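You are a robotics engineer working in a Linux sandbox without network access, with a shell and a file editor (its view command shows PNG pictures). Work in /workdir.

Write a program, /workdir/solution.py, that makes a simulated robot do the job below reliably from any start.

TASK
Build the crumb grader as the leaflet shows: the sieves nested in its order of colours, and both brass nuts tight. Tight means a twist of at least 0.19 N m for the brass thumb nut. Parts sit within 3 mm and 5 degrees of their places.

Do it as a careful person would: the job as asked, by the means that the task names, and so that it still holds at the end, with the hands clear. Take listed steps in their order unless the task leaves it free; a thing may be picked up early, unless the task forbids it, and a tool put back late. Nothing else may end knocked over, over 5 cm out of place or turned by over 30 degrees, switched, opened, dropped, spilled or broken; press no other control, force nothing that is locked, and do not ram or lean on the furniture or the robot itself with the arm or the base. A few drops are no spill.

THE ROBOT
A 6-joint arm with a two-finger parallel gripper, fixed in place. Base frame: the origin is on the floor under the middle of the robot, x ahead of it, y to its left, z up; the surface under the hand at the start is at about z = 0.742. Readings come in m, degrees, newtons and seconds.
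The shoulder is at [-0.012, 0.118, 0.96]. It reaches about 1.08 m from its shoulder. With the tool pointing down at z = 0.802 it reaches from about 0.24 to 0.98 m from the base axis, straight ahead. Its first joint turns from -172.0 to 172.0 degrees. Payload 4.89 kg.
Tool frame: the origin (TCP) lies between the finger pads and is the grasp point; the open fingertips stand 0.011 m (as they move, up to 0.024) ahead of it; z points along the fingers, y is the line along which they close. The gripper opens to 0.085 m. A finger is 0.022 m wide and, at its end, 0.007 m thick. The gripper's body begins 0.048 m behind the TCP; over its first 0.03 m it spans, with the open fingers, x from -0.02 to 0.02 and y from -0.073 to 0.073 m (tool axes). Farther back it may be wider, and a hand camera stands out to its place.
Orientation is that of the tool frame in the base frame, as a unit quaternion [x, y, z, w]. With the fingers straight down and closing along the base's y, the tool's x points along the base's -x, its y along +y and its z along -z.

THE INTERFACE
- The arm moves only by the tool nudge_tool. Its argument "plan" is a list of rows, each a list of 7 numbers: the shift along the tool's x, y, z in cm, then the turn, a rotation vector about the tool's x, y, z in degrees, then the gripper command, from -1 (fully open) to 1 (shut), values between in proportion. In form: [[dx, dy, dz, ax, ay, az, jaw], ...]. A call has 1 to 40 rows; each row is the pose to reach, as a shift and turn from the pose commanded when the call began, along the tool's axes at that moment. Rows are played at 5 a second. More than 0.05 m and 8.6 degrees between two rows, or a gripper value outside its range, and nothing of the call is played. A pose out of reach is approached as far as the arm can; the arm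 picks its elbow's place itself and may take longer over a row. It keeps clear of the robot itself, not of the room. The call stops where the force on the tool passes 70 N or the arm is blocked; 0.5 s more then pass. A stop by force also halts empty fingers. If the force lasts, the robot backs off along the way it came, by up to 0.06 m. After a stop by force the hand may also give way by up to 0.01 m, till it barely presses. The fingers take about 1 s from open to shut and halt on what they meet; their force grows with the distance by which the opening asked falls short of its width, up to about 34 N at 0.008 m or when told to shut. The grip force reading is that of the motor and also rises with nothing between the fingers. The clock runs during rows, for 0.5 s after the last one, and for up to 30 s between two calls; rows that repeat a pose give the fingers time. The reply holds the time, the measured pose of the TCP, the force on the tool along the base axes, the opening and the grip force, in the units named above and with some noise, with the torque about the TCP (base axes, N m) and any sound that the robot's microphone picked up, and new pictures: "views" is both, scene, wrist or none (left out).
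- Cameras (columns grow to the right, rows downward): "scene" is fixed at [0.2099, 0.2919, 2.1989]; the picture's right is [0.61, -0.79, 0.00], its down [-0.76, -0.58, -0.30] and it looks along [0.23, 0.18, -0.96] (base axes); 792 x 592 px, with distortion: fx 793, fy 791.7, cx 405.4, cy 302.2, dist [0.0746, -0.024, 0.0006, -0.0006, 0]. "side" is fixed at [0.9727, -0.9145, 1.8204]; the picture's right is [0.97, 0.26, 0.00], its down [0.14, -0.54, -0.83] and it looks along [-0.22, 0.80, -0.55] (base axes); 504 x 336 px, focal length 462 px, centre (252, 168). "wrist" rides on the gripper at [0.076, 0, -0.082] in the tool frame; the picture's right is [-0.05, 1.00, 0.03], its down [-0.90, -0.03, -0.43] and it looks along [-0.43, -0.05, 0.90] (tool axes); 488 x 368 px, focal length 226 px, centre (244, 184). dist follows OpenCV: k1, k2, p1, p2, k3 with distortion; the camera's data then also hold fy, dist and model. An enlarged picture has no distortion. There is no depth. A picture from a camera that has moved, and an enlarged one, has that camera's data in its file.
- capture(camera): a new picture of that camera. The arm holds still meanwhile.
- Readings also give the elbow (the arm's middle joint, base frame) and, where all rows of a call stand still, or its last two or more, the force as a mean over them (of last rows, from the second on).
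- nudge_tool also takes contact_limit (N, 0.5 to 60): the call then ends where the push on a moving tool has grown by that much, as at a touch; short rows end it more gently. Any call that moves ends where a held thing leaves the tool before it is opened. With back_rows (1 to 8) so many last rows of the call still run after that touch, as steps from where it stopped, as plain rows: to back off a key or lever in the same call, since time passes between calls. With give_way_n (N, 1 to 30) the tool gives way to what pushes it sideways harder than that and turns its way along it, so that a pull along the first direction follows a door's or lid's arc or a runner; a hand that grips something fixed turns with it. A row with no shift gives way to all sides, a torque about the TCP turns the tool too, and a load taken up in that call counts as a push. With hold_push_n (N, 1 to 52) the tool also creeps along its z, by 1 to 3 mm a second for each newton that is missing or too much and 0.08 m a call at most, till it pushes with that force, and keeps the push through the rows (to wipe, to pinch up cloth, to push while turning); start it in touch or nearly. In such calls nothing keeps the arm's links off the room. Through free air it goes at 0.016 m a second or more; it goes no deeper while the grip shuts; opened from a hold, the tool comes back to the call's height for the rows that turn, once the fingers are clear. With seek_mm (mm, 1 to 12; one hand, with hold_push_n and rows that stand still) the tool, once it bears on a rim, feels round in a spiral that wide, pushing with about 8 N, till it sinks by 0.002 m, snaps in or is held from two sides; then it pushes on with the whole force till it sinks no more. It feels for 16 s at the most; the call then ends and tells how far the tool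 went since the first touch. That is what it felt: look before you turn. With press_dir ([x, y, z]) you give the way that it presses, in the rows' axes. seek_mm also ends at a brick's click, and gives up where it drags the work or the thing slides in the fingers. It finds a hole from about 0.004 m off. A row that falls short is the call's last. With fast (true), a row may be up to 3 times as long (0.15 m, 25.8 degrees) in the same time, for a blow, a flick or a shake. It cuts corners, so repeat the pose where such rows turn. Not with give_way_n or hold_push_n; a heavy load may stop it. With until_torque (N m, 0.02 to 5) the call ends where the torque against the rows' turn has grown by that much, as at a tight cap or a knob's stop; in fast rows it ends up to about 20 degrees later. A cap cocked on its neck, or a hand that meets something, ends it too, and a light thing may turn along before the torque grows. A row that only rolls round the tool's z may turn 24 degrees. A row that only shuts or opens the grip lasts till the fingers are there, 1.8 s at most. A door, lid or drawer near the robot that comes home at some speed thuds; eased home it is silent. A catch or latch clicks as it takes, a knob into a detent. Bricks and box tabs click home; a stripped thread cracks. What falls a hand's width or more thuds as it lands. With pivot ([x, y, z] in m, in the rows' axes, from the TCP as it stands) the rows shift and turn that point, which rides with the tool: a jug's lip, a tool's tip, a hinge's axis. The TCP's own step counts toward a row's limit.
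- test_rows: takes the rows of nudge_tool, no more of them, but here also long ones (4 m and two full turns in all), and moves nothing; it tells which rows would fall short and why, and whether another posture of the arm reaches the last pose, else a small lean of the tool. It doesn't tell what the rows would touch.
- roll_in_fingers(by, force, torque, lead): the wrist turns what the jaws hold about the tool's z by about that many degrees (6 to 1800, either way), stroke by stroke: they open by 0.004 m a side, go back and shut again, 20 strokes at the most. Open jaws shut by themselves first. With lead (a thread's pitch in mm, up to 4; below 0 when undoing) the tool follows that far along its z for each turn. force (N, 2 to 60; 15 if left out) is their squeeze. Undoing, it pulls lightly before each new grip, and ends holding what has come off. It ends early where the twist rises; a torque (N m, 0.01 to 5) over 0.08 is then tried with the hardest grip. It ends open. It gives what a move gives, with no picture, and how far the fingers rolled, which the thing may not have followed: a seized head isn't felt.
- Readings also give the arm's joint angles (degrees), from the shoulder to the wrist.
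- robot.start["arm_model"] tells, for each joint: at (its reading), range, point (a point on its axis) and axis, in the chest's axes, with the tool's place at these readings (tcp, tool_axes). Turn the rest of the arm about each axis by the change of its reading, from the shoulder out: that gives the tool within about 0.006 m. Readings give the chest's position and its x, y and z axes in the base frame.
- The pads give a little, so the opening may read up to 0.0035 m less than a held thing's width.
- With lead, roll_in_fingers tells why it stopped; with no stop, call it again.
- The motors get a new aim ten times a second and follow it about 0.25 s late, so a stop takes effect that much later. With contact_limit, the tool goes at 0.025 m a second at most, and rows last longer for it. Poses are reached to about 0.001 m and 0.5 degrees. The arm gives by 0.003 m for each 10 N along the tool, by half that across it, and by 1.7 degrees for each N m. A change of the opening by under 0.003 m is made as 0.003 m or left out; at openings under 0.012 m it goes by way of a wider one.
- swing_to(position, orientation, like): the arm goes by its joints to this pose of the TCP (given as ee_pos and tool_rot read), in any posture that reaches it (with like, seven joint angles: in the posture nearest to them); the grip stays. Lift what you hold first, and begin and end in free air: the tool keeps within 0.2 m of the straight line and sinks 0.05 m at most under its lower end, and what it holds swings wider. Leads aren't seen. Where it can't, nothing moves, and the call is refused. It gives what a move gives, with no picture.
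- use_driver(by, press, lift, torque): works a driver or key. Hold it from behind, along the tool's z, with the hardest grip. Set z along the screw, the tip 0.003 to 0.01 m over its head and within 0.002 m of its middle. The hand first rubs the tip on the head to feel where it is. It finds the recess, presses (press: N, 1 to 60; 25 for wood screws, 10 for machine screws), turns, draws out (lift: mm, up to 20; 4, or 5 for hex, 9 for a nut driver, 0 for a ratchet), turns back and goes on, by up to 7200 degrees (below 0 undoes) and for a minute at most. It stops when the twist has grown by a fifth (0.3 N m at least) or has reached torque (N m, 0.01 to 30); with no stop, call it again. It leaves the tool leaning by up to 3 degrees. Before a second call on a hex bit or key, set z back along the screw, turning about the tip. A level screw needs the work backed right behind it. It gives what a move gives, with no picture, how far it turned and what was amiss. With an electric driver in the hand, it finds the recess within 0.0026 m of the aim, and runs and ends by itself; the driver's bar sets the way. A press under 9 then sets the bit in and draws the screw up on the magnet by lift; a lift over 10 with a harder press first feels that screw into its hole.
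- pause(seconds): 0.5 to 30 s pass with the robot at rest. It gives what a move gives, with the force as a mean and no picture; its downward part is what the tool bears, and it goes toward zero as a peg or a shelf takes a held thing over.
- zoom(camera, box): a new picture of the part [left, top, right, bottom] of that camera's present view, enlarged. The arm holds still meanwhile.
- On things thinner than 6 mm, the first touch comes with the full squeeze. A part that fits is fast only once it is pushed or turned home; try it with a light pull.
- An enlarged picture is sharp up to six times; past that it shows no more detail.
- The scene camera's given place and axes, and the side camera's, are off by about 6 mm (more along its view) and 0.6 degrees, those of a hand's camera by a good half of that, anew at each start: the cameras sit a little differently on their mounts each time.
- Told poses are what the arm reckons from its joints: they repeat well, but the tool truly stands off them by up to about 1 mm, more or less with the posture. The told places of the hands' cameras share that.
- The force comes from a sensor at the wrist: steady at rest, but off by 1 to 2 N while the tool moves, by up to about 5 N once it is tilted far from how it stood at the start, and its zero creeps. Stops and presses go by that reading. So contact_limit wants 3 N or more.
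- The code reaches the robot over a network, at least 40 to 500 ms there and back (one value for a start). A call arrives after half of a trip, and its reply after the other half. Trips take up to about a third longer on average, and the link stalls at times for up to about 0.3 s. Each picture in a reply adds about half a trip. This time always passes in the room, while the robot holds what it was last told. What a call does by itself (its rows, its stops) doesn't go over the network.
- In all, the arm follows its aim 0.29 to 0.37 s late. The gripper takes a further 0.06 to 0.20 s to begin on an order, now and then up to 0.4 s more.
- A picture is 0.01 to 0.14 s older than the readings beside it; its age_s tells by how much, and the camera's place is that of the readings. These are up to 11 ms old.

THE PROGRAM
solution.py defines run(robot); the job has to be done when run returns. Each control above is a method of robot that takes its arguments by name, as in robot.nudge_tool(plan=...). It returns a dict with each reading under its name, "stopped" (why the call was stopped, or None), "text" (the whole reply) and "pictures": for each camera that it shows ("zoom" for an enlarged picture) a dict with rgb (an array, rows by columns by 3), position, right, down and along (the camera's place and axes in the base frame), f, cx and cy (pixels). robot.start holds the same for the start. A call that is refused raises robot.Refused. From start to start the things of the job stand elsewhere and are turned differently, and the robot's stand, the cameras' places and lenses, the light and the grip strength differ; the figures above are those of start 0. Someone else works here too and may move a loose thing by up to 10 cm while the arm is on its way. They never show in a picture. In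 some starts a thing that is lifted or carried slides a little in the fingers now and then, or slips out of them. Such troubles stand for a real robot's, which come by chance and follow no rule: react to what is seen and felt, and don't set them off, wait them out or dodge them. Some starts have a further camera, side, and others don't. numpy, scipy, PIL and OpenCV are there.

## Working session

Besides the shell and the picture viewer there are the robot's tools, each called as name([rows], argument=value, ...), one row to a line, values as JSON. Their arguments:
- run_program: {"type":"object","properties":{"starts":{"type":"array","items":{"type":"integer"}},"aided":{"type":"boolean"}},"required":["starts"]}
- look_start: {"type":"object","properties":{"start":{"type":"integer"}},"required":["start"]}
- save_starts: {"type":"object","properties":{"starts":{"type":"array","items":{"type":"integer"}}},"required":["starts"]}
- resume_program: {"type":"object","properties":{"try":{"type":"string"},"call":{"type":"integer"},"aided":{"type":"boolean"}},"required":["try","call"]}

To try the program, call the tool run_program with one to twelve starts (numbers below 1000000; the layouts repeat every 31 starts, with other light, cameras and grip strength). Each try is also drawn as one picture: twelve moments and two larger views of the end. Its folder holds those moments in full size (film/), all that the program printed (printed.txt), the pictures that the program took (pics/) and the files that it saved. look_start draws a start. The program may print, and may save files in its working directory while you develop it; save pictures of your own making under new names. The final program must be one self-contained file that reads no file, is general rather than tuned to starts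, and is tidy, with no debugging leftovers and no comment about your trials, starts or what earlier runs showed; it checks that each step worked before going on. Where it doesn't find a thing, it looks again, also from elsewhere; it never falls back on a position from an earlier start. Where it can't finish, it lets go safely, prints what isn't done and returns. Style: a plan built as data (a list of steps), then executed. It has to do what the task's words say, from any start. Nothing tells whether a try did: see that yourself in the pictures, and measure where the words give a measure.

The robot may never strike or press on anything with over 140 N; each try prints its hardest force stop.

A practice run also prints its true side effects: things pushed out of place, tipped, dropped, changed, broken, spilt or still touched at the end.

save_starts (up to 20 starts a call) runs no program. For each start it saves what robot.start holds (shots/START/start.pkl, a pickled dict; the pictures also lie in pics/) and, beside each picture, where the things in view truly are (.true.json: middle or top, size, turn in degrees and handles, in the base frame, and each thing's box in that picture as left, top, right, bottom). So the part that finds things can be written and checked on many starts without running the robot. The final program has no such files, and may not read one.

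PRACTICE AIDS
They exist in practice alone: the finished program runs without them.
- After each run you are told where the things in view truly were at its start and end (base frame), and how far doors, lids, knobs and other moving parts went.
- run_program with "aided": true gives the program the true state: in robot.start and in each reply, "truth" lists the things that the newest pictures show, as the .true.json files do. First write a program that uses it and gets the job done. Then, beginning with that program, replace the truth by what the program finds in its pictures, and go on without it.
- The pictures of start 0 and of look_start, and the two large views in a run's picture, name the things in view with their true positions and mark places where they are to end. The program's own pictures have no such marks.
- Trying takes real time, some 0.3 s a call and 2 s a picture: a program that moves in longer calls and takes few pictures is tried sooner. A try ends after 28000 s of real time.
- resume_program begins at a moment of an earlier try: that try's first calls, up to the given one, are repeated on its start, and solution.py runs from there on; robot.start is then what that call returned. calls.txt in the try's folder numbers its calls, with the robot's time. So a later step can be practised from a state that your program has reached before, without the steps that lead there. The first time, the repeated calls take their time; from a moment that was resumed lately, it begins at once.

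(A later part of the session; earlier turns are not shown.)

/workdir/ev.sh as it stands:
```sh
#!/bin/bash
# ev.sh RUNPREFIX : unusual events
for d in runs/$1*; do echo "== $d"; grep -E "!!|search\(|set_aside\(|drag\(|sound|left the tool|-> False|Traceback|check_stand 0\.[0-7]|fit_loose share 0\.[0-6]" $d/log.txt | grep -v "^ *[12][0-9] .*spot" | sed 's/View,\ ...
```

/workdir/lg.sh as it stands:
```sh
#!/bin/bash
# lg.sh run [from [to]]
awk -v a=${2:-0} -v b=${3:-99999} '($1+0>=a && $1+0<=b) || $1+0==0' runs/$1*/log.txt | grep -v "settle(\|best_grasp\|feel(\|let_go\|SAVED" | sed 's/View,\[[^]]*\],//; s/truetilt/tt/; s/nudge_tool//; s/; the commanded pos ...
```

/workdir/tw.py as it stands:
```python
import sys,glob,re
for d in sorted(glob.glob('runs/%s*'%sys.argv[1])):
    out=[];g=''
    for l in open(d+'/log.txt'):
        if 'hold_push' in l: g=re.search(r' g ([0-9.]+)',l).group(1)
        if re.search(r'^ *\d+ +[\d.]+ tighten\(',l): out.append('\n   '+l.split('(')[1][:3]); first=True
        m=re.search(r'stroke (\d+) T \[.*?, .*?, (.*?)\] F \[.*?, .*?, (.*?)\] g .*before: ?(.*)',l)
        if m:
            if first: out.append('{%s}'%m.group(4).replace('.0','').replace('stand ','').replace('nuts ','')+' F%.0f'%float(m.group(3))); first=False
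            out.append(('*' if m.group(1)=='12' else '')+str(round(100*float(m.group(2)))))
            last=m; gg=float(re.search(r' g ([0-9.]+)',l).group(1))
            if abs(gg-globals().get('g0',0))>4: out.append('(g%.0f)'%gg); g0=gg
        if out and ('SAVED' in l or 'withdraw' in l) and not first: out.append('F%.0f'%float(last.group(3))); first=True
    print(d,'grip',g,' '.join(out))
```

run_program(starts=[20,21,22,23,24,25,26,27,28,29,30], aided=true)

```text
start 20: the program ran to its end; ended at 903 s after 474 calls; force stops 0; side effects: none; picture: runs/039_start20/film.png
truly, at the start (base frame, m): sieve stand middle [0.46, 0.498, 0.816], turned -138.0 degrees; bottom pan middle [0.636, 0.447, 0.752], turned -37.0 degrees; blue sieve middle [0.054, 0.775, 0.752], turned 90.0 degrees; green sieve middle [0.71, 0.258, 0.752], turned -6.0 degrees; yellow sieve middle [0.871, 0.193, 0.752], turned 52.0 degrees; red sieve middle [0.414, 0.668, 0.752], turned 19.0 degrees; sieve lid middle [0.21, 0.539, 0.752], turned 46.0 degrees; clamp bar middle [0.279, 0.801, 0.742], turned 92.0 degrees; brass thumb nut middle [0.581, 0.363, 0.746], turned -142.0 degrees; brass thumb nut middle [0.804, 0.47, 0.746], turned 0.0 degrees
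truly, at the end (base frame, m): sieve stand middle [0.461, 0.498, 0.816], turned -138.0 degrees; bottom pan middle [0.46, 0.498, 0.769], turned -26.0 degrees; blue sieve middle [0.46, 0.498, 0.792], turned 52.0 degrees; green sieve middle [0.46, 0.497, 0.815], turned 26.0 degrees; yellow sieve middle [0.46, 0.498, 0.837], turned 83.0 degrees; red sieve middle [0.461, 0.498, 0.86], turned 1.0 degrees; sieve lid middle [0.46, 0.498, 0.884], turned 28.0 degrees; clamp bar middle [0.46, 0.498, 0.883], turned 42.0 degrees; brass thumb nut middle [0.411, 0.453, 0.897], turned 138.0 degrees; brass thumb nut middle [0.51, 0.543, 0.897], turned -84.0 degrees
The grader is built and both nuts are tight.

start 21: the program ran to its end; ended at 1042 s after 485 calls; force stops 0; side effects: none; picture: runs/039_start21/film.png
truly, at the start (base frame, m): sieve stand middle [0.568, 0.335, 0.81], turned 39.0 degrees; bottom pan middle [0.444, 0.798, 0.746], turned -73.0 degrees; blue sieve middle [0.832, -0.108, 0.746], turned 47.0 degrees; green sieve middle [0.864, 0.195, 0.746], turned 14.0 degrees; yellow sieve middle [0.382, 0.452, 0.746], turned -123.0 degrees; red sieve middle [0.702, 0.432, 0.746], turned 178.0 degrees; sieve lid middle [0.729, 0.263, 0.746], turned 11.0 degrees; clamp bar middle [0.648, 0.784, 0.736], turned -172.0 degrees; brass thumb nut middle [0.704, 0.022, 0.74], turned 66.0 degrees; brass thumb nut middle [0.974, 0.12, 0.74], turned -38.0 degrees
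truly, at the end (base frame, m): sieve stand middle [0.568, 0.335, 0.81], turned 39.0 degrees; bottom pan middle [0.568, 0.335, 0.763], turned -104.0 degrees; blue sieve middle [0.568, 0.336, 0.786], turned 86.0 degrees; green sieve middle [0.569, 0.335, 0.808], turned 33.0 degrees; yellow sieve middle [0.568, 0.336, 0.831], turned -144.0 degrees; red sieve middle [0.568, 0.336, 0.854], turned 177.0 degrees; sieve lid middle [0.567, 0.335, 0.877], turned 20.0 degrees; clamp bar middle [0.568, 0.336, 0.876], turned 39.0 degrees; brass thumb nut middle [0.517, 0.293, 0.89], turned 77.0 degrees; brass thumb nut middle [0.62, 0.377, 0.89], turned -18.0 degrees
seat the green sieve: the fingers met something on their way to the green sieve
The grader is built and both nuts are tight.

start 22: the program ran to its end; ended at 1039 s after 517 calls; force stops 0; side effects: none; picture: runs/039_start22/film.png
truly, at the start (base frame, m): sieve stand middle [0.539, 0.485, 0.816], turned 100.0 degrees; bottom pan middle [0.723, 0.158, 0.752], turned 11.0 degrees; blue sieve middle [0.719, 0.404, 0.752], turned 140.0 degrees; green sieve middle [0.355, 0.671, 0.752], turned -150.0 degrees; yellow sieve middle [0.179, 0.519, 0.752], turned 133.0 degrees; red sieve middle [0.169, 0.784, 0.752], turned -19.0 degrees; sieve lid middle [0.4, 0.261, 0.753], turned 151.0 degrees; clamp bar middle [-0.032, 0.709, 0.742], turned 79.0 degrees; brass thumb nut middle [0.862, 0.223, 0.747], turned -154.0 degrees; brass thumb nut middle [0.563, 0.246, 0.747], turned 70.0 degrees
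truly, at the end (base frame, m): sieve stand middle [0.538, 0.484, 0.816], turned 100.0 degrees; bottom pan middle [0.538, 0.484, 0.769], turned 110.0 degrees; blue sieve middle [0.537, 0.485, 0.791], turned -165.0 degrees; green sieve middle [0.538, 0.484, 0.814], turned -161.0 degrees; yellow sieve middle [0.538, 0.485, 0.836], turned 112.0 degrees; red sieve middle [0.537, 0.484, 0.858], turned -50.0 degrees; sieve lid middle [0.537, 0.484, 0.881], turned 163.0 degrees; clamp bar middle [0.538, 0.484, 0.88], turned 100.0 degrees; brass thumb nut middle [0.527, 0.549, 0.894], turned -41.0 degrees; brass thumb nut middle [0.549, 0.42, 0.894], turned -179.0 degrees
seat the lid: stopped in row 6: the held thing left the tool; the commanded pose is now the measured one
seat the lid: stopped in row 7: the held thing left the tool; the commanded pose is now the measured one
The grader is built and both nuts are tight.

start 23: the program ran to its end; ended at 960 s after 509 calls; force stops 0; side effects: none; picture: runs/039_start23/film.png
truly, at the start (base frame, m): sieve stand middle [0.44, 0.406, 0.822], turned 16.0 degrees; bottom pan middle [0.675, 0.289, 0.758], turned -157.0 degrees; blue sieve middle [0.336, 0.657, 0.758], turned 136.0 degrees; green sieve middle [0.179, 0.793, 0.758], turned 29.0 degrees; yellow sieve middle [0.471, 0.808, 0.758], turned -52.0 degrees; red sieve middle [0.855, 0.123, 0.758], turned 106.0 degrees; sieve lid middle [0.536, 0.576, 0.759], turned -138.0 degrees; clamp bar middle [0.375, 0.928, 0.748], turned 68.0 degrees; brass thumb nut middle [0.934, 0.151, 0.752], turned 23.0 degrees; brass thumb nut middle [0.863, 0.25, 0.752], turned 160.0 degrees
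truly, at the end (base frame, m): sieve stand middle [0.44, 0.405, 0.822], turned 17.0 degrees; bottom pan middle [0.44, 0.405, 0.775], turned -152.0 degrees; blue sieve middle [0.441, 0.405, 0.797], turned 102.0 degrees; green sieve middle [0.44, 0.405, 0.82], turned -5.0 degrees; yellow sieve middle [0.44, 0.405, 0.842], turned -76.0 degrees; red sieve middle [0.439, 0.405, 0.865], turned 143.0 degrees; sieve lid middle [0.44, 0.405, 0.888], turned -152.0 degrees; clamp bar middle [0.44, 0.404, 0.887], turned 17.0 degrees; brass thumb nut middle [0.377, 0.386, 0.9], turned -29.0 degrees; brass thumb nut middle [0.503, 0.424, 0.9], turned 150.0 degrees
The grader is built and both nuts are tight.

start 24: the program ran to its end; ended at 903 s after 485 calls; force stops 0; side effects: none; picture: runs/039_start24/film.png
truly, at the start (base frame, m): sieve stand middle [0.528, 0.572, 0.82], turned -33.0 degrees; bottom pan middle [0.159, 0.931, 0.757], turned 47.0 degrees; blue sieve middle [0.858, 0.208, 0.757], turned -24.0 degrees; green sieve middle [0.357, 0.713, 0.757], turned -178.0 degrees; yellow sieve middle [0.625, 0.335, 0.757], turned -14.0 degrees; red sieve middle [0.393, 0.494, 0.757], turned -114.0 degrees; sieve lid middle [0.096, 0.64, 0.758], turned -2.0 degrees; clamp bar middle [0.369, 0.916, 0.747], turned 75.0 degrees; brass thumb nut middle [0.71, 0.351, 0.752], turned -91.0 degrees; brass thumb nut middle [0.789, 0.361, 0.752], turned 144.0 degrees; grader leaflet middle [0.66, 0.727, 0.874], turned -44.0 degrees
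truly, at the end (base frame, m): sieve stand middle [0.528, 0.573, 0.82], turned -33.0 degrees; bottom pan middle [0.528, 0.573, 0.774], turned -27.0 degrees; blue sieve middle [0.528, 0.573, 0.796], turned 73.0 degrees; green sieve middle [0.528, 0.573, 0.818], turned 139.0 degrees; yellow sieve middle [0.528, 0.573, 0.84], turned -7.0 degrees; red sieve middle [0.528, 0.574, 0.863], turned -127.0 degrees; sieve lid middle [0.528, 0.572, 0.885], turned -35.0 degrees; clamp bar middle [0.529, 0.573, 0.884], turned -33.0 degrees; brass thumb nut middle [0.582, 0.537, 0.898], turned -35.0 degrees; brass thumb nut middle [0.474, 0.609, 0.898], turned -57.0 degrees
The grader is built and both nuts are tight.

start 25: the program ran to its end; ended at 903 s after 373 calls; force stops 0; side effects: none; picture: runs/039_start25/film.png
truly, at the start (base frame, m): sieve stand middle [0.52, 0.509, 0.827], turned 139.0 degrees; bottom pan middle [0.28, 0.491, 0.76], turned 152.0 degrees; blue sieve middle [0.797, 0.375, 0.76], turned -128.0 degrees; green sieve middle [0.558, 0.135, 0.76], turned 5.0 degrees; yellow sieve middle [0.635, 0.317, 0.76], turned 117.0 degrees; red sieve middle [0.074, 0.734, 0.76], turned 58.0 degrees; sieve lid middle [0.344, 0.688, 0.76], turned -137.0 degrees; clamp bar middle [0.399, 0.883, 0.749], turned 137.0 degrees; brass thumb nut middle [0.459, 0.243, 0.754], turned -99.0 degrees; brass thumb nut middle [0.674, 0.4, 0.754], turned -140.0 degrees
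truly, at the end (base frame, m): sieve stand middle [0.519, 0.509, 0.827], turned 139.0 degrees; bottom pan middle [0.519, 0.508, 0.777], turned 82.0 degrees; blue sieve middle [0.52, 0.508, 0.801], turned -167.0 degrees; green sieve middle [0.52, 0.509, 0.825], turned 14.0 degrees; yellow sieve middle [0.519, 0.509, 0.849], turned 125.0 degrees; red sieve middle [0.52, 0.508, 0.872], turned 12.0 degrees; sieve lid middle [0.519, 0.508, 0.897], turned -157.0 degrees; clamp bar middle [0.52, 0.509, 0.896], turned 139.0 degrees; brass thumb nut middle [0.521, 0.36, 0.758], turned 167.0 degrees; brass thumb nut middle [0.467, 0.554, 0.911], turned -51.0 degrees
seat the green sieve: the green sieve is not in the fingers as it should be
start the second nut: stopped in row 10: the held thing left the tool; the commanded pose is now the measured one
start the second nut: the second nut could not be measured
start the second nut: the second nut could not be measured
start the second nut: the second nut could not be measured
start the second nut: the second nut could not be measured
start the second nut: the second nut could not be measured
Not done: start the second nut; run the second nut down to near the bar; turn the first nut till it is snug; turn the second nut till it is snug; tighten the second nut; tighten the first nut; try the second nut again

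start 26: the program ran to its end; ended at 1046 s after 529 calls; force stops 0; side effects: none; picture: runs/039_start26/film.png
truly, at the start (base frame, m): sieve stand middle [0.716, -0.349, 0.82], turned -162.0 degrees; bottom pan middle [0.571, 0.153, 0.756], turned 108.0 degrees; blue sieve middle [0.562, -0.079, 0.756], turned 100.0 degrees; green sieve middle [0.858, -0.18, 0.756], turned 92.0 degrees; yellow sieve middle [0.713, -0.51, 0.756], turned -104.0 degrees; red sieve middle [0.899, -0.57, 0.756], turned 48.0 degrees; sieve lid middle [0.665, -0.668, 0.756], turned -165.0 degrees; clamp bar middle [0.642, -0.875, 0.745], turned 102.0 degrees; brass thumb nut middle [0.691, 0.078, 0.75], turned 110.0 degrees; brass thumb nut middle [0.44, -0.077, 0.75], turned 83.0 degrees; grader leaflet middle [0.463, -0.443, 0.874], turned 95.0 degrees
truly, at the end (base frame, m): sieve stand middle [0.716, -0.349, 0.82], turned -162.0 degrees; bottom pan middle [0.716, -0.35, 0.773], turned 127.0 degrees; blue sieve middle [0.716, -0.35, 0.796], turned 118.0 degrees; green sieve middle [0.716, -0.35, 0.818], turned 70.0 degrees; yellow sieve middle [0.716, -0.349, 0.841], turned -96.0 degrees; red sieve middle [0.716, -0.35, 0.864], turned -23.0 degrees; sieve lid middle [0.716, -0.349, 0.888], turned -146.0 degrees; clamp bar middle [0.716, -0.349, 0.887], turned -161.0 degrees; brass thumb nut middle [0.652, -0.37, 0.901], turned -122.0 degrees; brass thumb nut middle [0.779, -0.328, 0.901], turned -95.0 degrees; grader leaflet middle [0.469, -0.44, 0.874], turned 94.0 degrees
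The grader is built and both nuts are tight.

start 27: the program ran to its end; ended at 867 s after 474 calls; force stops 0; side effects: none; picture: runs/039_start27/film.png
truly, at the start (base frame, m): sieve stand middle [0.713, 0.079, 0.816], turned 10.0 degrees; bottom pan middle [0.907, -0.318, 0.75], turned -61.0 degrees; blue sieve middle [0.534, 0.476, 0.75], turned -114.0 degrees; green sieve middle [0.545, -0.3, 0.75], turned 176.0 degrees; yellow sieve middle [0.613, -0.086, 0.75], turned -88.0 degrees; red sieve middle [0.618, 0.308, 0.75], turned -6.0 degrees; sieve lid middle [0.886, 0.409, 0.751], turned -153.0 degrees; clamp bar middle [0.783, 0.456, 0.74], turned 103.0 degrees; brass thumb nut middle [0.792, -0.221, 0.744], turned 157.0 degrees; brass thumb nut middle [0.704, -0.097, 0.744], turned 148.0 degrees; grader leaflet middle [0.933, 0.127, 0.868], turned -85.0 degrees
truly, at the end (base frame, m): sieve stand middle [0.713, 0.079, 0.816], turned 9.0 degrees; bottom pan middle [0.713, 0.079, 0.768], turned -31.0 degrees; blue sieve middle [0.714, 0.078, 0.791], turned -145.0 degrees; green sieve middle [0.714, 0.079, 0.815], turned -144.0 degrees; yellow sieve middle [0.713, 0.079, 0.838], turned -69.0 degrees; red sieve middle [0.713, 0.079, 0.862], turned -26.0 degrees; sieve lid middle [0.713, 0.079, 0.886], turned -113.0 degrees; clamp bar middle [0.713, 0.079, 0.884], turned 9.0 degrees; brass thumb nut middle [0.646, 0.068, 0.899], turned 163.0 degrees; brass thumb nut middle [0.781, 0.09, 0.899], turned 152.0 degrees
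start the second nut: the second nut is not in the fingers as it should be
The grader is built and both nuts are tight.

start 28: the program ran to its end; ended at 966 s after 511 calls; force stops 0; side effects: none; picture: runs/039_start28/film.png
truly, at the start (base frame, m): sieve stand middle [0.517, 0.526, 0.818], turned 136.0 degrees; bottom pan middle [0.868, 0.13, 0.751], turned -87.0 degrees; blue sieve middle [0.266, 0.671, 0.751], turned -42.0 degrees; green sieve middle [0.496, 0.231, 0.751], turned -111.0 degrees; yellow sieve middle [0.35, 0.418, 0.751], turned 40.0 degrees; red sieve middle [0.738, 0.28, 0.751], turned 36.0 degrees; sieve lid middle [0.108, 0.821, 0.752], turned -116.0 degrees; clamp bar middle [0.426, 0.859, 0.741], turned 0.0 degrees; brass thumb nut middle [0.873, 0.423, 0.745], turned -143.0 degrees; brass thumb nut middle [0.768, 0.202, 0.745], turned 166.0 degrees; grader leaflet middle [0.707, 0.633, 0.878], turned -44.0 degrees
truly, at the end (base frame, m): sieve stand middle [0.517, 0.526, 0.818], turned 136.0 degrees; bottom pan middle [0.518, 0.526, 0.769], turned -121.0 degrees; blue sieve middle [0.518, 0.526, 0.793], turned -95.0 degrees; green sieve middle [0.518, 0.526, 0.816], turned -115.0 degrees; yellow sieve middle [0.517, 0.526, 0.84], turned 6.0 degrees; red sieve middle [0.517, 0.526, 0.864], turned 42.0 degrees; sieve lid middle [0.517, 0.526, 0.888], turned -149.0 degrees; clamp bar middle [0.517, 0.526, 0.887], turned -44.0 degrees; brass thumb nut middle [0.467, 0.574, 0.901], turned -167.0 degrees; brass thumb nut middle [0.567, 0.478, 0.901], turned 122.0 degrees
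seat the lid: the lid is not in the fingers as it should be
The grader is built and both nuts are tight.

start 29: the program ran to its end; ended at 915 s after 505 calls; force stops 0; side effects: none; picture: runs/039_start29/film.png
truly, at the start (base frame, m): sieve stand middle [0.407, 0.574, 0.829], turned 145.0 degrees; bottom pan middle [0.846, 0.462, 0.763], turned -161.0 degrees; blue sieve middle [0.503, 0.388, 0.763], turned 15.0 degrees; green sieve middle [0.129, 0.776, 0.763], turned 157.0 degrees; yellow sieve middle [0.161, 0.984, 0.763], turned 121.0 degrees; red sieve middle [0.754, 0.242, 0.763], turned 113.0 degrees; sieve lid middle [0.53, 0.726, 0.764], turned -177.0 degrees; clamp bar middle [0.285, 0.887, 0.753], turned 124.0 degrees; brass thumb nut middle [0.799, 0.353, 0.757], turned -119.0 degrees; brass thumb nut middle [0.597, 0.572, 0.757], turned 150.0 degrees
truly, at the end (base frame, m): sieve stand middle [0.407, 0.573, 0.829], turned 145.0 degrees; bottom pan middle [0.407, 0.573, 0.781], turned 163.0 degrees; blue sieve middle [0.407, 0.573, 0.804], turned 75.0 degrees; green sieve middle [0.408, 0.573, 0.827], turned 101.0 degrees; yellow sieve middle [0.407, 0.574, 0.85], turned 123.0 degrees; red sieve middle [0.408, 0.574, 0.873], turned 140.0 degrees; sieve lid middle [0.407, 0.573, 0.896], turned -172.0 degrees; clamp bar middle [0.407, 0.574, 0.895], turned 145.0 degrees; brass thumb nut middle [0.351, 0.612, 0.91], turned -79.0 degrees; brass thumb nut middle [0.462, 0.535, 0.909], turned 128.0 degrees
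seat the blue sieve: the blue sieve is not in the fingers as it should be
seat the green sieve: stopped in row 6: the held thing left the tool; the commanded pose is now the measured one
The grader is built and both nuts are tight.

start 30: the program ran to its end; ended at 1065 s after 560 calls; force stops 0; side effects: none; picture: runs/039_start30/film.png
truly, at the start (base frame, m): sieve stand middle [0.501, 0.415, 0.812], turned -113.0 degrees; bottom pan middle [0.759, 0.093, 0.747], turned 34.0 degrees; blue sieve middle [0.37, 0.55, 0.747], turned -100.0 degrees; green sieve middle [0.243, 0.803, 0.747], turned -155.0 degrees; yellow sieve middle [0.022, 0.686, 0.747], turned 71.0 degrees; red sieve middle [0.699, 0.324, 0.747], turned 15.0 degrees; sieve lid middle [0.59, 0.229, 0.748], turned -136.0 degrees; clamp bar middle [0.465, 0.887, 0.737], turned 100.0 degrees; brass thumb nut middle [0.879, 0.401, 0.742], turned -22.0 degrees; brass thumb nut middle [0.978, 0.328, 0.742], turned -127.0 degrees
truly, at the end (base frame, m): sieve stand middle [0.501, 0.415, 0.812], turned -113.0 degrees; bottom pan middle [0.501, 0.415, 0.764], turned 91.0 degrees; blue sieve middle [0.501, 0.415, 0.787], turned -123.0 degrees; green sieve middle [0.501, 0.415, 0.81], turned 171.0 degrees; yellow sieve middle [0.5, 0.415, 0.832], turned 13.0 degrees; red sieve middle [0.501, 0.415, 0.855], turned 32.0 degrees; sieve lid middle [0.501, 0.415, 0.878], turned -120.0 degrees; clamp bar middle [0.501, 0.415, 0.877], turned 67.0 degrees; brass thumb nut middle [0.475, 0.354, 0.891], turned 52.0 degrees; brass thumb nut middle [0.527, 0.476, 0.891], turned -28.0 degrees
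The grader is built and both nuts are tight.
```

```bash
cd /workdir; python3 tw.py 039; ./ev.sh 039
```

```text
runs/039_start20 grip 37.4 
   sec {-138 [14, 73]} F15 7 (g18) 8 13 15 7 19 (g29) 25 30 31 (g37) 39 45 F9 
   fir {-138 [293, 72]} F11 24 (g20) 33 (g30) 17 41 (g37) 48 F8 
   sec {-138 [293, 54]} F12 13 (g18) 21 55 (g30) 61 (g38) F6
runs/039_start21 grip 73.1 
   sec {39 [132, 332]} F6 -1 (g18) 13 14 17 18 (g41) 26 25 31 36 38 F3 
   fir {39 [47, 322]} F15 34 37 41 F14 
   sec {39 [47, 302]} F6 20 (g17) 13 5 37 (g39) 48 F2
runs/039_start22 grip 70.9 
   sec {100 [263, 148]} F13 14 (g20) 16 21 22 24 29 (g46) 32 31 40 (g42) 22 59 70 (g71) F6 
   fir {100 [263, 81]} F9 9 (g20) 15 31 39 (g41) 37 39 45 F6 
   sec {100 [219, 81]} F11 4 (g18) 23 19 8 60 (g42) 70 (g70) F4
runs/039_start23 grip 58.4 
   sec {17 [83, 160]} F5 4 (g16) 9 13 15 19 20 (g29) 24 26 28 (g57) 32 34 30 40 36 F4 
   fir {17 [316, 160]} F4 1 (g17) 1 14 6 15 31 (g29) 40 (g57) 41 F1 
   sec {17 [316, 133]} F18 3 (g17) 13 13 6 20 21 (g30) 6 24 26 17 (g57) 38 66 F18
runs/039_start24 grip 92.5 
   sec {-33 [108, 37]} F14 15 (g17) 15 17 23 24 (g58) 31 31 30 41 44 F12 
   fir {-33 [19, 27]} F14 21 (g25) 21 25 22 14 25 31 (g52) 38 42 F8 
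   sec {-33 [18, 336]} F14 33 (g22) 46 (g52) 48 F16
runs/039_start25 grip 36.9 
runs/039_start26 grip 48.6 
   sec {-162 [160, 91]} F7 6 (g18) 8 10 9 2 2 15 14 (g29) 24 25 31 (g48) 28 29 36 41 F-0 
   fir {-162 [48, 91]} F4 8 (g19) -3 17 8 8 31 (g30) 41 (g49) 20 8 45 46 F-0 
   sec {-162 [48, 67]} F5 4 (g20) 2 17 15 (g31) 4 37 48 (g48) F-0
runs/039_start27 grip 83.2 
   sec {10 [229, 155]} F8 10 (g16) 14 19 28 (g47) 31 38 48 F5 
   fir {10 [171, 147]} F13 51 42 F13 
   sec {10 [172, 142]} F7 20 (g17) 61 (g46) 69 (g81) F8
runs/039_start28 grip 57.7 
   sec {136 [107, 83]} F10 15 (g16) 18 20 (g35) 22 26 31 31 37 38 (g57) F8 
   fir {136 [107, 5]} F7 15 (g19) 7 22 33 (g43) 38 34 (g35) 42 (g56) 49 F5 
   sec {136 [57, 5]} F9 13 (g19) 6 18 53 (g35) 54 (g56) F2
runs/039_start29 grip 88.5 
   sec {145 [180, 83]} F11 12 (g18) 15 16 20 7 (g24) 6 15 (g18) 24 (g50) 29 25 28 35 40 F4 
   fir {145 [180, 354]} F8 -6 (g22) 22 19 4 13 29 (g50) 32 42 44 F2 
   sec {145 [136, 353]} F18 44 53 F17
runs/039_start30 grip 34.5 
   sec {-113 [265, 111]} F14 9 (g20) 9 11 12 19 22 24 (g34) 25 33 36 39 F12 
   fir {-113 [167, 111]} F8 10 (g20) 5 21 35 (g34) 26 8 38 43 F5 
   sec {-113 [167, 85]} F8 4 (g19) 23 38 (g35) 19 33 37 22 33 38 22 31 39 19 33 38 22 32 36 7 32 40 21 31 37 19 32 38 23 F0
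== runs/039_start20
== runs/039_start21
 78 193.6 !! take(green sieve) the fingers met something on their way to the green sieve
 78 193.6 !! stack(green sieve,[0.0 0.0 62.6|yaw0.0 tilt0.0]) the fingers met something on their way to the green sieve
 82 201.3 spot(green sieve,0.0250,0.0010) -> False [864.1 195.5 731.1|yaw0.0 tilt0.0]
 82 201.3 search(green sieve)
 180 413.9 drag(clamp bar,[645.7 784.1 761.2|yaw10.0 tilt28.0],[-0.1063 -0.0285 0. ])
 224 523.6 set_aside()
 322 750.2 check_stand 0.78 [0.7 -0.2 0.0|yaw1.0 tilt0.0]
== runs/039_start22
 155 346.7 . {} z892.7 F [0.0, 0.0, -0.3] T [0.0, -0.02, 0.02] op0.0 g 49.7 stopped in row 6: the held thing left the tool
 155 346.7 !! put() stopped in row 6: the held thing left the tool
 155 346.7 !! stack(lid,[0.0 0.0 128.6|yaw0.0 tilt0.0]) stopped in row 6: the held thing left the tool
 168 371.4 . {} z820.5 F [-0.2, 0.1, 0.3] T [-0.02, -0.03, 0.01] op0.0 g 22.1 mean force: [-0.34, 0.07, 0.14] / stopped in row 7: the held thing left the tool
 168 371.4 !! take(lid) stopped in row 7: the held thing left the tool
 168 371.4 !! stack(lid,[0.0 0.0 128.6|yaw0.0 tilt0.0]) stopped in row 7: the held thing left the tool
 232 514.4 check_stand 0.73 [0.1 0.1 0.0|yaw-0.2 tilt0.0]
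== runs/039_start23
 182 373.3 drag(clamp bar,[374.7 927.1 773.5|yaw20.0 tilt28.0],[-0.0953 -0.055 0. ])
 396 817.5 fit_loose share 0.69
== runs/039_start24
 182 378.8 drag(clamp bar,[366.7 915.8 772.8|yaw20.0 tilt28.0],[-0.0566 -0.0566 0. ])
 448 856.2 check_stand 0.77 [0.8 0.4 0.0|yaw1.2 tilt0.0]
 461 866.3 check_stand 0.79 [0.7 0.2 0.0|yaw-1.0 tilt0.0]
 463 867.9 check_stand 0.78 [0.9 -0.3 0.0|yaw-0.9 tilt0.0]
== runs/039_start25
 83 215.1 fit_loose share 0.10
 83 215.1 !! measure_grip() the green sieve is not in the fingers as it should be
 85 221.6 !! take(green sieve) the green sieve is not in the fingers as it should be
 85 221.6 !! stack(green sieve,[0.0 0.0 65.3|yaw0.0 tilt0.0]) the green sieve is not in the fingers as it should be
 89 230.1 spot(green sieve,0.0250,0.0010) -> False [557.5 135.3 743.4|yaw-0.0 tilt0.5]
 89 230.1 search(green sieve)
 187 481.7 drag(clamp bar,[396.6 883.1 773.9|yaw0.0 tilt28.0],[-0.052 -0.03 0. ])
 296 771.6 . {} z945.2 F [0.1, -0.4, -0.3] T [0.03, 0.0, -0.02] op0.0 g 29.2 heard: thud / stopped in row 10: the held thing left the tool
 296 771.6 !! put() stopped in row 10: the held thing left the tool
 296 771.6 !! start_nut(second nut,[-69.2 0.0 163.1|yaw0.0 tilt0.0]) stopped in row 10: the held thing left the tool
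 301 783.8 spot(second nut,0.0250,0.0010) -> False [518.5 409.8 743.8|yaw18.9 tilt0.0]
 301 783.8 search(second nut)
 304 788.9 spot(second nut,0.0250,0.0010) -> False [521.1 358.0 743.8|yaw0.0 tilt0.0]
 304 788.9 search(second nut)
== runs/039_start26
 155 333.8 set_aside()
 187 397.8 drag(clamp bar,[619.7 -830.6 772.5|yaw-10.0 tilt55.0],[-0.2028 0.0544 0. ])
 190 411.2 !! MOVED grader leaflet [5. 2. 0.]
== runs/039_start27
 281 548.8 !! measure_grip() the second nut is not in the fingers as it should be
 283 552.7 !! take(second nut) the second nut is not in the fingers as it should be
 283 552.7 !! start_nut(second nut,[-68.5 0.0 161.4|yaw0.0 tilt0.0]) the second nut is not in the fingers as it should be
 287 559.2 spot(second nut,0.0250,0.0010) -> False [792.2 -222.0 734.1|yaw0.0 tilt0.0]
 287 559.2 search(second nut)
== runs/039_start28
 159 346.9 !! measure_grip() the lid is not in the fingers as it should be
 161 350.8 !! take(lid) the lid is not in the fingers as it should be
 161 350.8 !! stack(lid,[0.0 0.0 136.6|yaw0.0 tilt0.0]) the lid is not in the fingers as it should be
 165 357.4 spot(lid,0.0250,0.0010) -> False [108.3 821.1 735.5|yaw0.0 tilt0.0]
 165 357.4 search(lid)
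 225 477.4 set_aside()
== runs/039_start29
 60 132.2 fit_loose share 0.12
 60 132.2 !! measure_grip() the blue sieve is not in the fingers as it should be
 62 136.8 !! take(blue sieve) the blue sieve is not in the fingers as it should be
 62 136.8 !! stack(blue sieve,[0.0 0.0 40.5|yaw0.0 tilt0.0]) the blue sieve is not in the fingers as it should be
 66 143.4 spot(blue sieve,0.0250,0.0010) -> False [502.9 388.2 748.8|yaw-0.0 tilt0.1]
 66 143.4 search(blue sieve)
 106 214.6 . {} z832.0 F [-1.3, 0.2, 0.5] T [-0.05, -0.2, 0.0] op0.0 g 62.3 stopped in row 6: the held thing left the tool
 106 214.6 !! take(green sieve) stopped in row 6: the held thing left the tool
 106 214.6 !! stack(green sieve,[0.0 0.0 63.7|yaw0.0 tilt0.0]) stopped in row 6: the held thing left the tool
== runs/039_start30
 169 364.5 drag(clamp bar,[464.0 886.9 762.4|yaw10.0 tilt28.0],[-0.0953 -0.055 0. ])
 192 424.2 check_stand 0.79 [0.9 -0.4 0.0|yaw-0.5 tilt0.0]
 209 459.8 set_aside()
```

```bash
cd /workdir; cat src/25_search.py; sed -n '/^def edge_rows/,$p' src/20_view.py; ./lg.sh 039_start26 183 200; ls runs/039_start25/o30* runs/039_start26/o18*
```

```text
def best_pose(view, shape, pose, trials, blur):
    """Of the trial poses round a pose, the one with most of the view's edges under the shape's own."""
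    rows = visible_edges(view, shape, pose)
    if len(rows) < 10:
        return pose
    blur = max(blur / view.pixel_size(carry(pose, rows[:, :3].mean(0))), 0.7)
    tone = cv2.GaussianBlur(view.tone, (0, 0), blur)
    scores = []
    for batch in np.array_split(np.array(trials), 1 + len(trials) // 500):
        pixels, normals = edge_pixels(view, rows, batch)
        across, along = (sample(tone, pixels + blur * way) - sample(tone, pixels - blur * way)
                         for way in (normals, normals[..., ::-1] * [1, -1]))
        strength = np.maximum(edge_strength(across, rows[:, 9]) - norm(along), 0)
        scores.extend(strength / (strength + 0.06) @ rows[:, 10])
    return trials[int(np.argmax(scores))]


def spread(half, step):
    return np.arange(-round(half / step), round(half / step) + 1) * step


def scan(view, shape, centre, half, count):
    """Level poses, within half of the centre, where the view has edges like the shape's outline; best first."""
    cell, outline = shape.cell, shape.outline
    margin = int(norm(outline[:, :2]).max() / cell) + 2
    steps = spread(half + margin * cell, cell)
    grid = np.stack([*np.meshgrid(steps, steps), np.full((len(steps),) * 2, outline[0, 2])], -1) + centre
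    blur = 0.35 * cell / max(view.pixel_size(centre), 1e-4)
    top = sample(cv2.GaussianBlur(view.tone, (0, 0), blur), view.project(grid))
    shown = cv2.resize(view.shows(grid[::3, ::3]).astype(np.float32), top.shape[:2]) > 0.99
    by_x, by_y = (cv2.Sobel(top, -1, *order, scale=0.25) for order in ((1, 0), (0, 1)))
    changes = [by_x * float(np.cos(turn)) + by_y * float(np.sin(turn)) for turn in np.arange(12) * np.pi / 12]
    sizes = [np.sqrt(cv2.transform(change * change, np.ones((1, 3)))) for change in changes]
    evidence = {}
    for way, change in enumerate(changes):
        strength = np.maximum(sizes[way] - 1.5 * sizes[way - 6] - 0.015, 0)
        lighter = cv2.transform(change, np.ones((1, 3)))
        for shade in {sign * value for value in outline[:, 9] for sign in (1, -1)}:
            votes = cv2.dilate(strength / (strength + 0.08) * (lighter * shade >= 0), np.ones((3, 3)))
            evidence[way, shade] = np.where(shown, votes, np.float32(0.2))
    side = len(steps) - 2 * margin
    best, best_yaw = np.zeros((side, side), np.float32), np.zeros((side, side))
    for yaw in shape.yaws:
        turned = frame(turn=(0, 0, yaw))
        score = np.zeros_like(best)
        for place, outward, shade in zip(carry(turned, outline[:, :3]), carry(turned, outline[:, 6:9]), outline[:, 9]):
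            flip, way = divmod(round(heading(outward) / 15) % 24, 12)
            column, row = np.round(place[:2] / cell).astype(int) + margin
            score += evidence[way, -shade if flip else shade][row:row + side, column:column + side]
        best_yaw[score > best] = yaw
        best = np.maximum(best, score)
    best = cv2.GaussianBlur(best, (0, 0), 0.8) / len(outline)
    poses = []
    while len(poses) < count and best.max() > 0.22:
        row, column = np.unravel_index(np.argmax(best), best.shape)
        poses.append(frame(centre + [steps[column + margin], steps[row + margin], 0], (0, 0, best_yaw[row, column])))
        cv2.circle(best, (int(column), int(row)), max(margin // 3, 4), 0, -1)
    return poses


def fit_level(view, shape, pose, stretch=0.0):
    """Refines the place and heading of a thing that stands level; also gives the share of edges that fit.

    The stretch is the share by which it may look larger or smaller than its shape says.
    """
    step = max(0.0007, 0.7 * view.pixel_size(pose[:3, 3]))
    shifts, turns = spread(6 * step, step), (spread(3, 1) if len(shape.yaws) > 1 else [0])
    for size_step in (0.015, 1)[stretch == 0:]:
        trials = [pose @ frame((x, y, 0), (0, 0, turn)) @ scaled(size) for x in shifts for y in shifts
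                  for size in 1 + spread(stretch, size_step) for turn in (turns if size_step == 1 else [0])]
        pose = best_pose(view, shape, pose, trials, 0.6 * step)

    def arrange(values):
        return [pose @ frame((*values[:2], 0), (0, 0, values[2])) @ scaled(1 + values[3])]

    values, share = fit_edges([view], shape, arrange, np.zeros(4), [0.003, 0.003, 2, stretch + 1e-5], (3, 2, 2))
    pose = arrange(values)[0]
    return pose @ scaled(1 / norm(pose[:3, 0])), share


def find(view, shape, centre, half, count=3, stretch=0.0):
    """The poses at which the view shows such a thing standing on the level of the centre; best first."""
    fits = [fit_level(view, shape, pose, stretch) for pose in scan(view, shape, np.asarray(centre), half, count)]
    poses = []
    for pose, share in sorted(fits, key=lambda fit: -fit[1]):
        whole = view.shows(carry(pose, shape.outline[:, :3])).mean() > 0.55
        new = all(norm(pose[:3, 3] - other[:3, 3]) > shape.radius for other in poses)
        if share > 0.66 and whole and new and shape.looks_right(view, pose):
            poses.append(pose)
    return poses


HUES = {"red": 2, "yellow": 44, "green": 132, "blue": 219}


def colours_at(view, points):
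    """The name of the colour at each point that the view shows; "grey" where it is pale."""
    every = view.rgb[::4, ::4].reshape(-1, 3) + 8.0
    tints = every / every.mean(1, keepdims=True)
    plain = tints[np.ptp(tints, axis=1) < 0.35]
    cast = np.median(plain, axis=0) if len(plain) > 50 else 1
    rgb = (sample(view.rgb, view.project(points)) + 8.0) / cast
    hue, saturation, _ = cv2.cvtColor(rgb[None].astype(np.float32), cv2.COLOR_RGB2HSV)[0].T
    off = abs((hue[:, None] - list(HUES.values()) + 180) % 360 - 180)
    names = np.where((saturation > 0.22) & (off.min(1) < 40), np.array(list(HUES))[off.argmin(1)], "grey")
    return names[view.shows(points)]


def colour_share(view, pose, rows, colour):
    names = colours_at(view, carry(pose, rows[:, :3]))
    return np.sum(names == colour) / max(len(names), 1)


def lightness(view, pose, rows):
    points = carry(pose, rows[:, :3])
    tones = sample(view.tone, view.project(points))[view.shows(points)]
    return np.median(tones.mean(1)) if len(tones) else np.nan


def edge_rows(places, directions, outward, shade=0, weight=1.0):
    rows = np.empty((len(places), 11))
    rows[:, :3], rows[:, 3:6], rows[:, 6:9], rows[:, 9], rows[:, 10] = places, directions, outward, shade, weight
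    return rows


def in_outline(rows, eye, face):
    """Those samples of the edge of a top (face +1) or bottom (face -1) that lie on the thing's outline."""
    way = eye - rows[:, :3]
    return rows[(np.sum(way * rows[:, 6:9], 1) > 0) != (way[:, 2] * face > 0)]


def circle(radius, height, x=0.0, hole=False, count=72, **look):
    turn = (np.arange(count) + 0.5) * 2 * np.pi / count
    spoke = np.c_[np.cos(turn), np.sin(turn), 0 * turn]
    return edge_rows(spoke * radius + [x, 0, height], np.cross(UP, spoke), -spoke if hole else spoke, **look)


def rectangle(half_length, half_width, height, spacing=0.005, **look):
    sides = []
    for sign, (half, off, along, across) in itertools.product(
            (1, -1), ((half_length, half_width, *np.eye(3)[:2]), (half_width, half_length, *np.eye(3)[1::-1]))):
        steps = np.linspace(0.003 - half, half - 0.003, int(2 * round(half, 2) / spacing))
        sides.append(edge_rows(steps[:, None] * along + sign * off * across + height * UP, along, sign * across, **look))
    return np.vstack(sides)


def flanks(radius, low, high, eye, x=0.0, count=10, **look):
    """The two outline sides of an upright cylinder."""
    way = eye[:2] - [x, 0]
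    spread = np.arccos(radius / max(norm(way), radius))
    sides = []
    for turn in np.arctan2(way[1], way[0]) + np.array([spread, -spread]):
        spoke = np.array([np.cos(turn), np.sin(turn), 0])
        places = spoke * radius + [x, 0, 0] + np.linspace(low, high, count)[:, None] * UP
        sides.append(edge_rows(places, UP, spoke, **look))
    return np.vstack(sides)[:2 * count if norm(way) > 2 * radius else 0]


def visible_edges(view, shape, pose):
    """The edge samples of a shape that the view shows. The pose may hold a scale."""
    eye = np.linalg.solve(pose, np.r_[view.eye, 1])[:3]
    rows = shape.edges(eye)
    clear = rows[:, :3] + 0.0003 * rows[:, 6:9] + 0.0006 * unit(eye - rows[:, :3])
    return rows[~hidden(shape.solids, clear, eye) & view.shows(carry(pose, rows[:, :3]))]


def edge_pixels(view, rows, pose):
    """Where edge samples fall in the view, and their normals there, toward the outward side."""
    pixels, along, outward = (view.project(carry(pose, rows[:, :3] + 1e-4 * step))
                              for step in (0, rows[:, 3:6], rows[:, 6:9]))
    normals = unit(along - pixels)[..., ::-1] * [1, -1]
    return pixels, normals * np.where(np.sum(normals * (outward - pixels), -1, keepdims=True) < 0, -1, 1)


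def edge_strength(change, shade):
    """How strong a change of colour is as an edge of the given shade."""
    return norm(change) * (change.sum(-1) * shade >= 0)


def find_edges(view, rows, pose, reach):
    """For each sample the strongest near edge along its normal: pixel, normal and weight (0 for none)."""
    pixels, normals = edge_pixels(view, rows, pose)
    offsets = np.arange(-np.ceil(reach) - 1.5, np.ceil(reach) + 1.6, 0.5)
    line = pixels[:, None] + offsets[:, None] * normals[:, None]
    beside = (normals[:, ::-1] * [1, -1])[:, None]
    tones = sum(sample(view.tone, line + step * beside) for step in (-1.5, 0, 1.5)) / 3
    strength = edge_strength(tones[:, 2:] - tones[:, :-2], rows[:, 9:10])
    before, middle, after = strength[:, :-2], strength[:, 1:-1], strength[:, 2:]
    peaks = np.where((middle >= before) & (middle >= after), middle, 0)
    best = np.argmax(np.minimum(peaks, 0.06 + 0.2 * peaks) * np.exp(-1.5 * (offsets[2:-2] / reach) ** 2), axis=1)
    before, middle, after = (values[np.arange(len(rows)), best] for values in (before, peaks, after))
    offset = offsets[2:-2][best] + np.clip(0.25 * (after - before) / np.maximum(2 * middle - before - after, 1e-6), -0.3, 0.3)
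    return pixels + offset[:, None] * normals, normals, np.clip((middle - 0.012) / 0.03, 0, 1) * rows[:, 10]


def fit_edges(views, shape, arrange, values, leeway, reaches=(6, 4, 2.5, 2)):
    """Changes the values, by about their leeway at most, till the shape's edges lie on those in the views.

    arrange(values) gives the shape's pose for each view. Returns the values and the share of edges that fit.
    """
    first = values = np.array(values, float)
    share = 0.0
    for reach in reaches:
        found = []
        for view, pose in zip(views, arrange(values)):
            rows = visible_edges(view, shape, pose)
            found.append((view, rows, *find_edges(view, rows, pose, reach)))
        expected = sum(rows[:, 10].sum() for _, rows, *_ in found)
        if expected < 10:
            return values, 0.0
        weights = np.concatenate([entry[-1] for entry in found])

        def misses(trial):
            return np.concatenate([np.sum((view.project(carry(pose, rows[:, :3])) - pixels) * normals, 1)
                                   for (view, rows, pixels, normals, _), pose in zip(found, arrange(trial))])

        steps = 1e-3 * np.array(leeway, float)
        miss = misses(values)
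        slopes = np.array([(misses(values + step) - miss) * 1e3 for step in np.diag(steps)]).T
        for softness in reach * np.array([1, 0.5, 0.25, 0.25]):
            trust = slopes.T * (weights / (1 + (miss / softness) ** 2))
            values = values - leeway * np.linalg.solve(trust @ slopes + np.eye(len(values)),
                                                       trust @ miss + (values - first) / leeway)
            miss = misses(values)
        share = np.sum(weights * (abs(miss) < 1.2)) / expected
    return values, share


 184 390.9 fit_loose share 0.98
 184 390.9 measure(lid,View) -> True in stand [0.0 -0.2 -0.6|yaw-0.0 tilt0.1] ERR [-0. 0.4 -1.5] tt 0 yaw -146.0
 184 390.9 stack(clamp bar,[0.0 0.0 141.2|yaw0.0 tilt0.0])
 184 390.9 take(clamp bar)
 187 397.8 spot(clamp bar,0.0250,0.0010) -> True [642.3 -874.9 740.0|yaw102.5 tilt0.0]ERR [ 0.3 0.1 -0.2] tt 0 yaw 102.0
 187 397.8 drag(clamp bar,[619.7 -830.6 772.5|yaw-10.0 tilt55.0],[-0.2028 0.0544 0. ])
 190 411.2 !! MOVED grader leaflet [5. 2. 0.]
 192 415.3 . {'contact_limit': 4} z773.5 F [0.8, -0.7, 0.4] T [0.13, 0.11, 0.08] op0.0 g 35.9 
 193 423.0 . {'hold_push_n': 7, 'press_dir': [-0.8191520442889918, -1.2246467991473532e-16, 0.5735764363510462]} z773.0 F [2.3, -1.0, 8.0] T [0.11, -0.02, 0.04] op0.0 g 39.5 mean force: [1.83, -0.84, 
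 197 433.3 spot(clamp bar,0.0250,0.0010) -> True [442.2 -820.6 740.0|yaw105.6 tilt0.0]ERR [ 0.2 0.4 -0.2] tt 0 yaw 105.0
runs/039_start25/o301_067.jpg
runs/039_start25/o302_068.jpg
runs/039_start25/o304_069.jpg
runs/039_start25/o305_070.jpg
runs/039_start25/o307_071.jpg
runs/039_start25/o308_072.jpg
runs/039_start26/o184_039.jpg
runs/039_start26/o187_040.jpg
```

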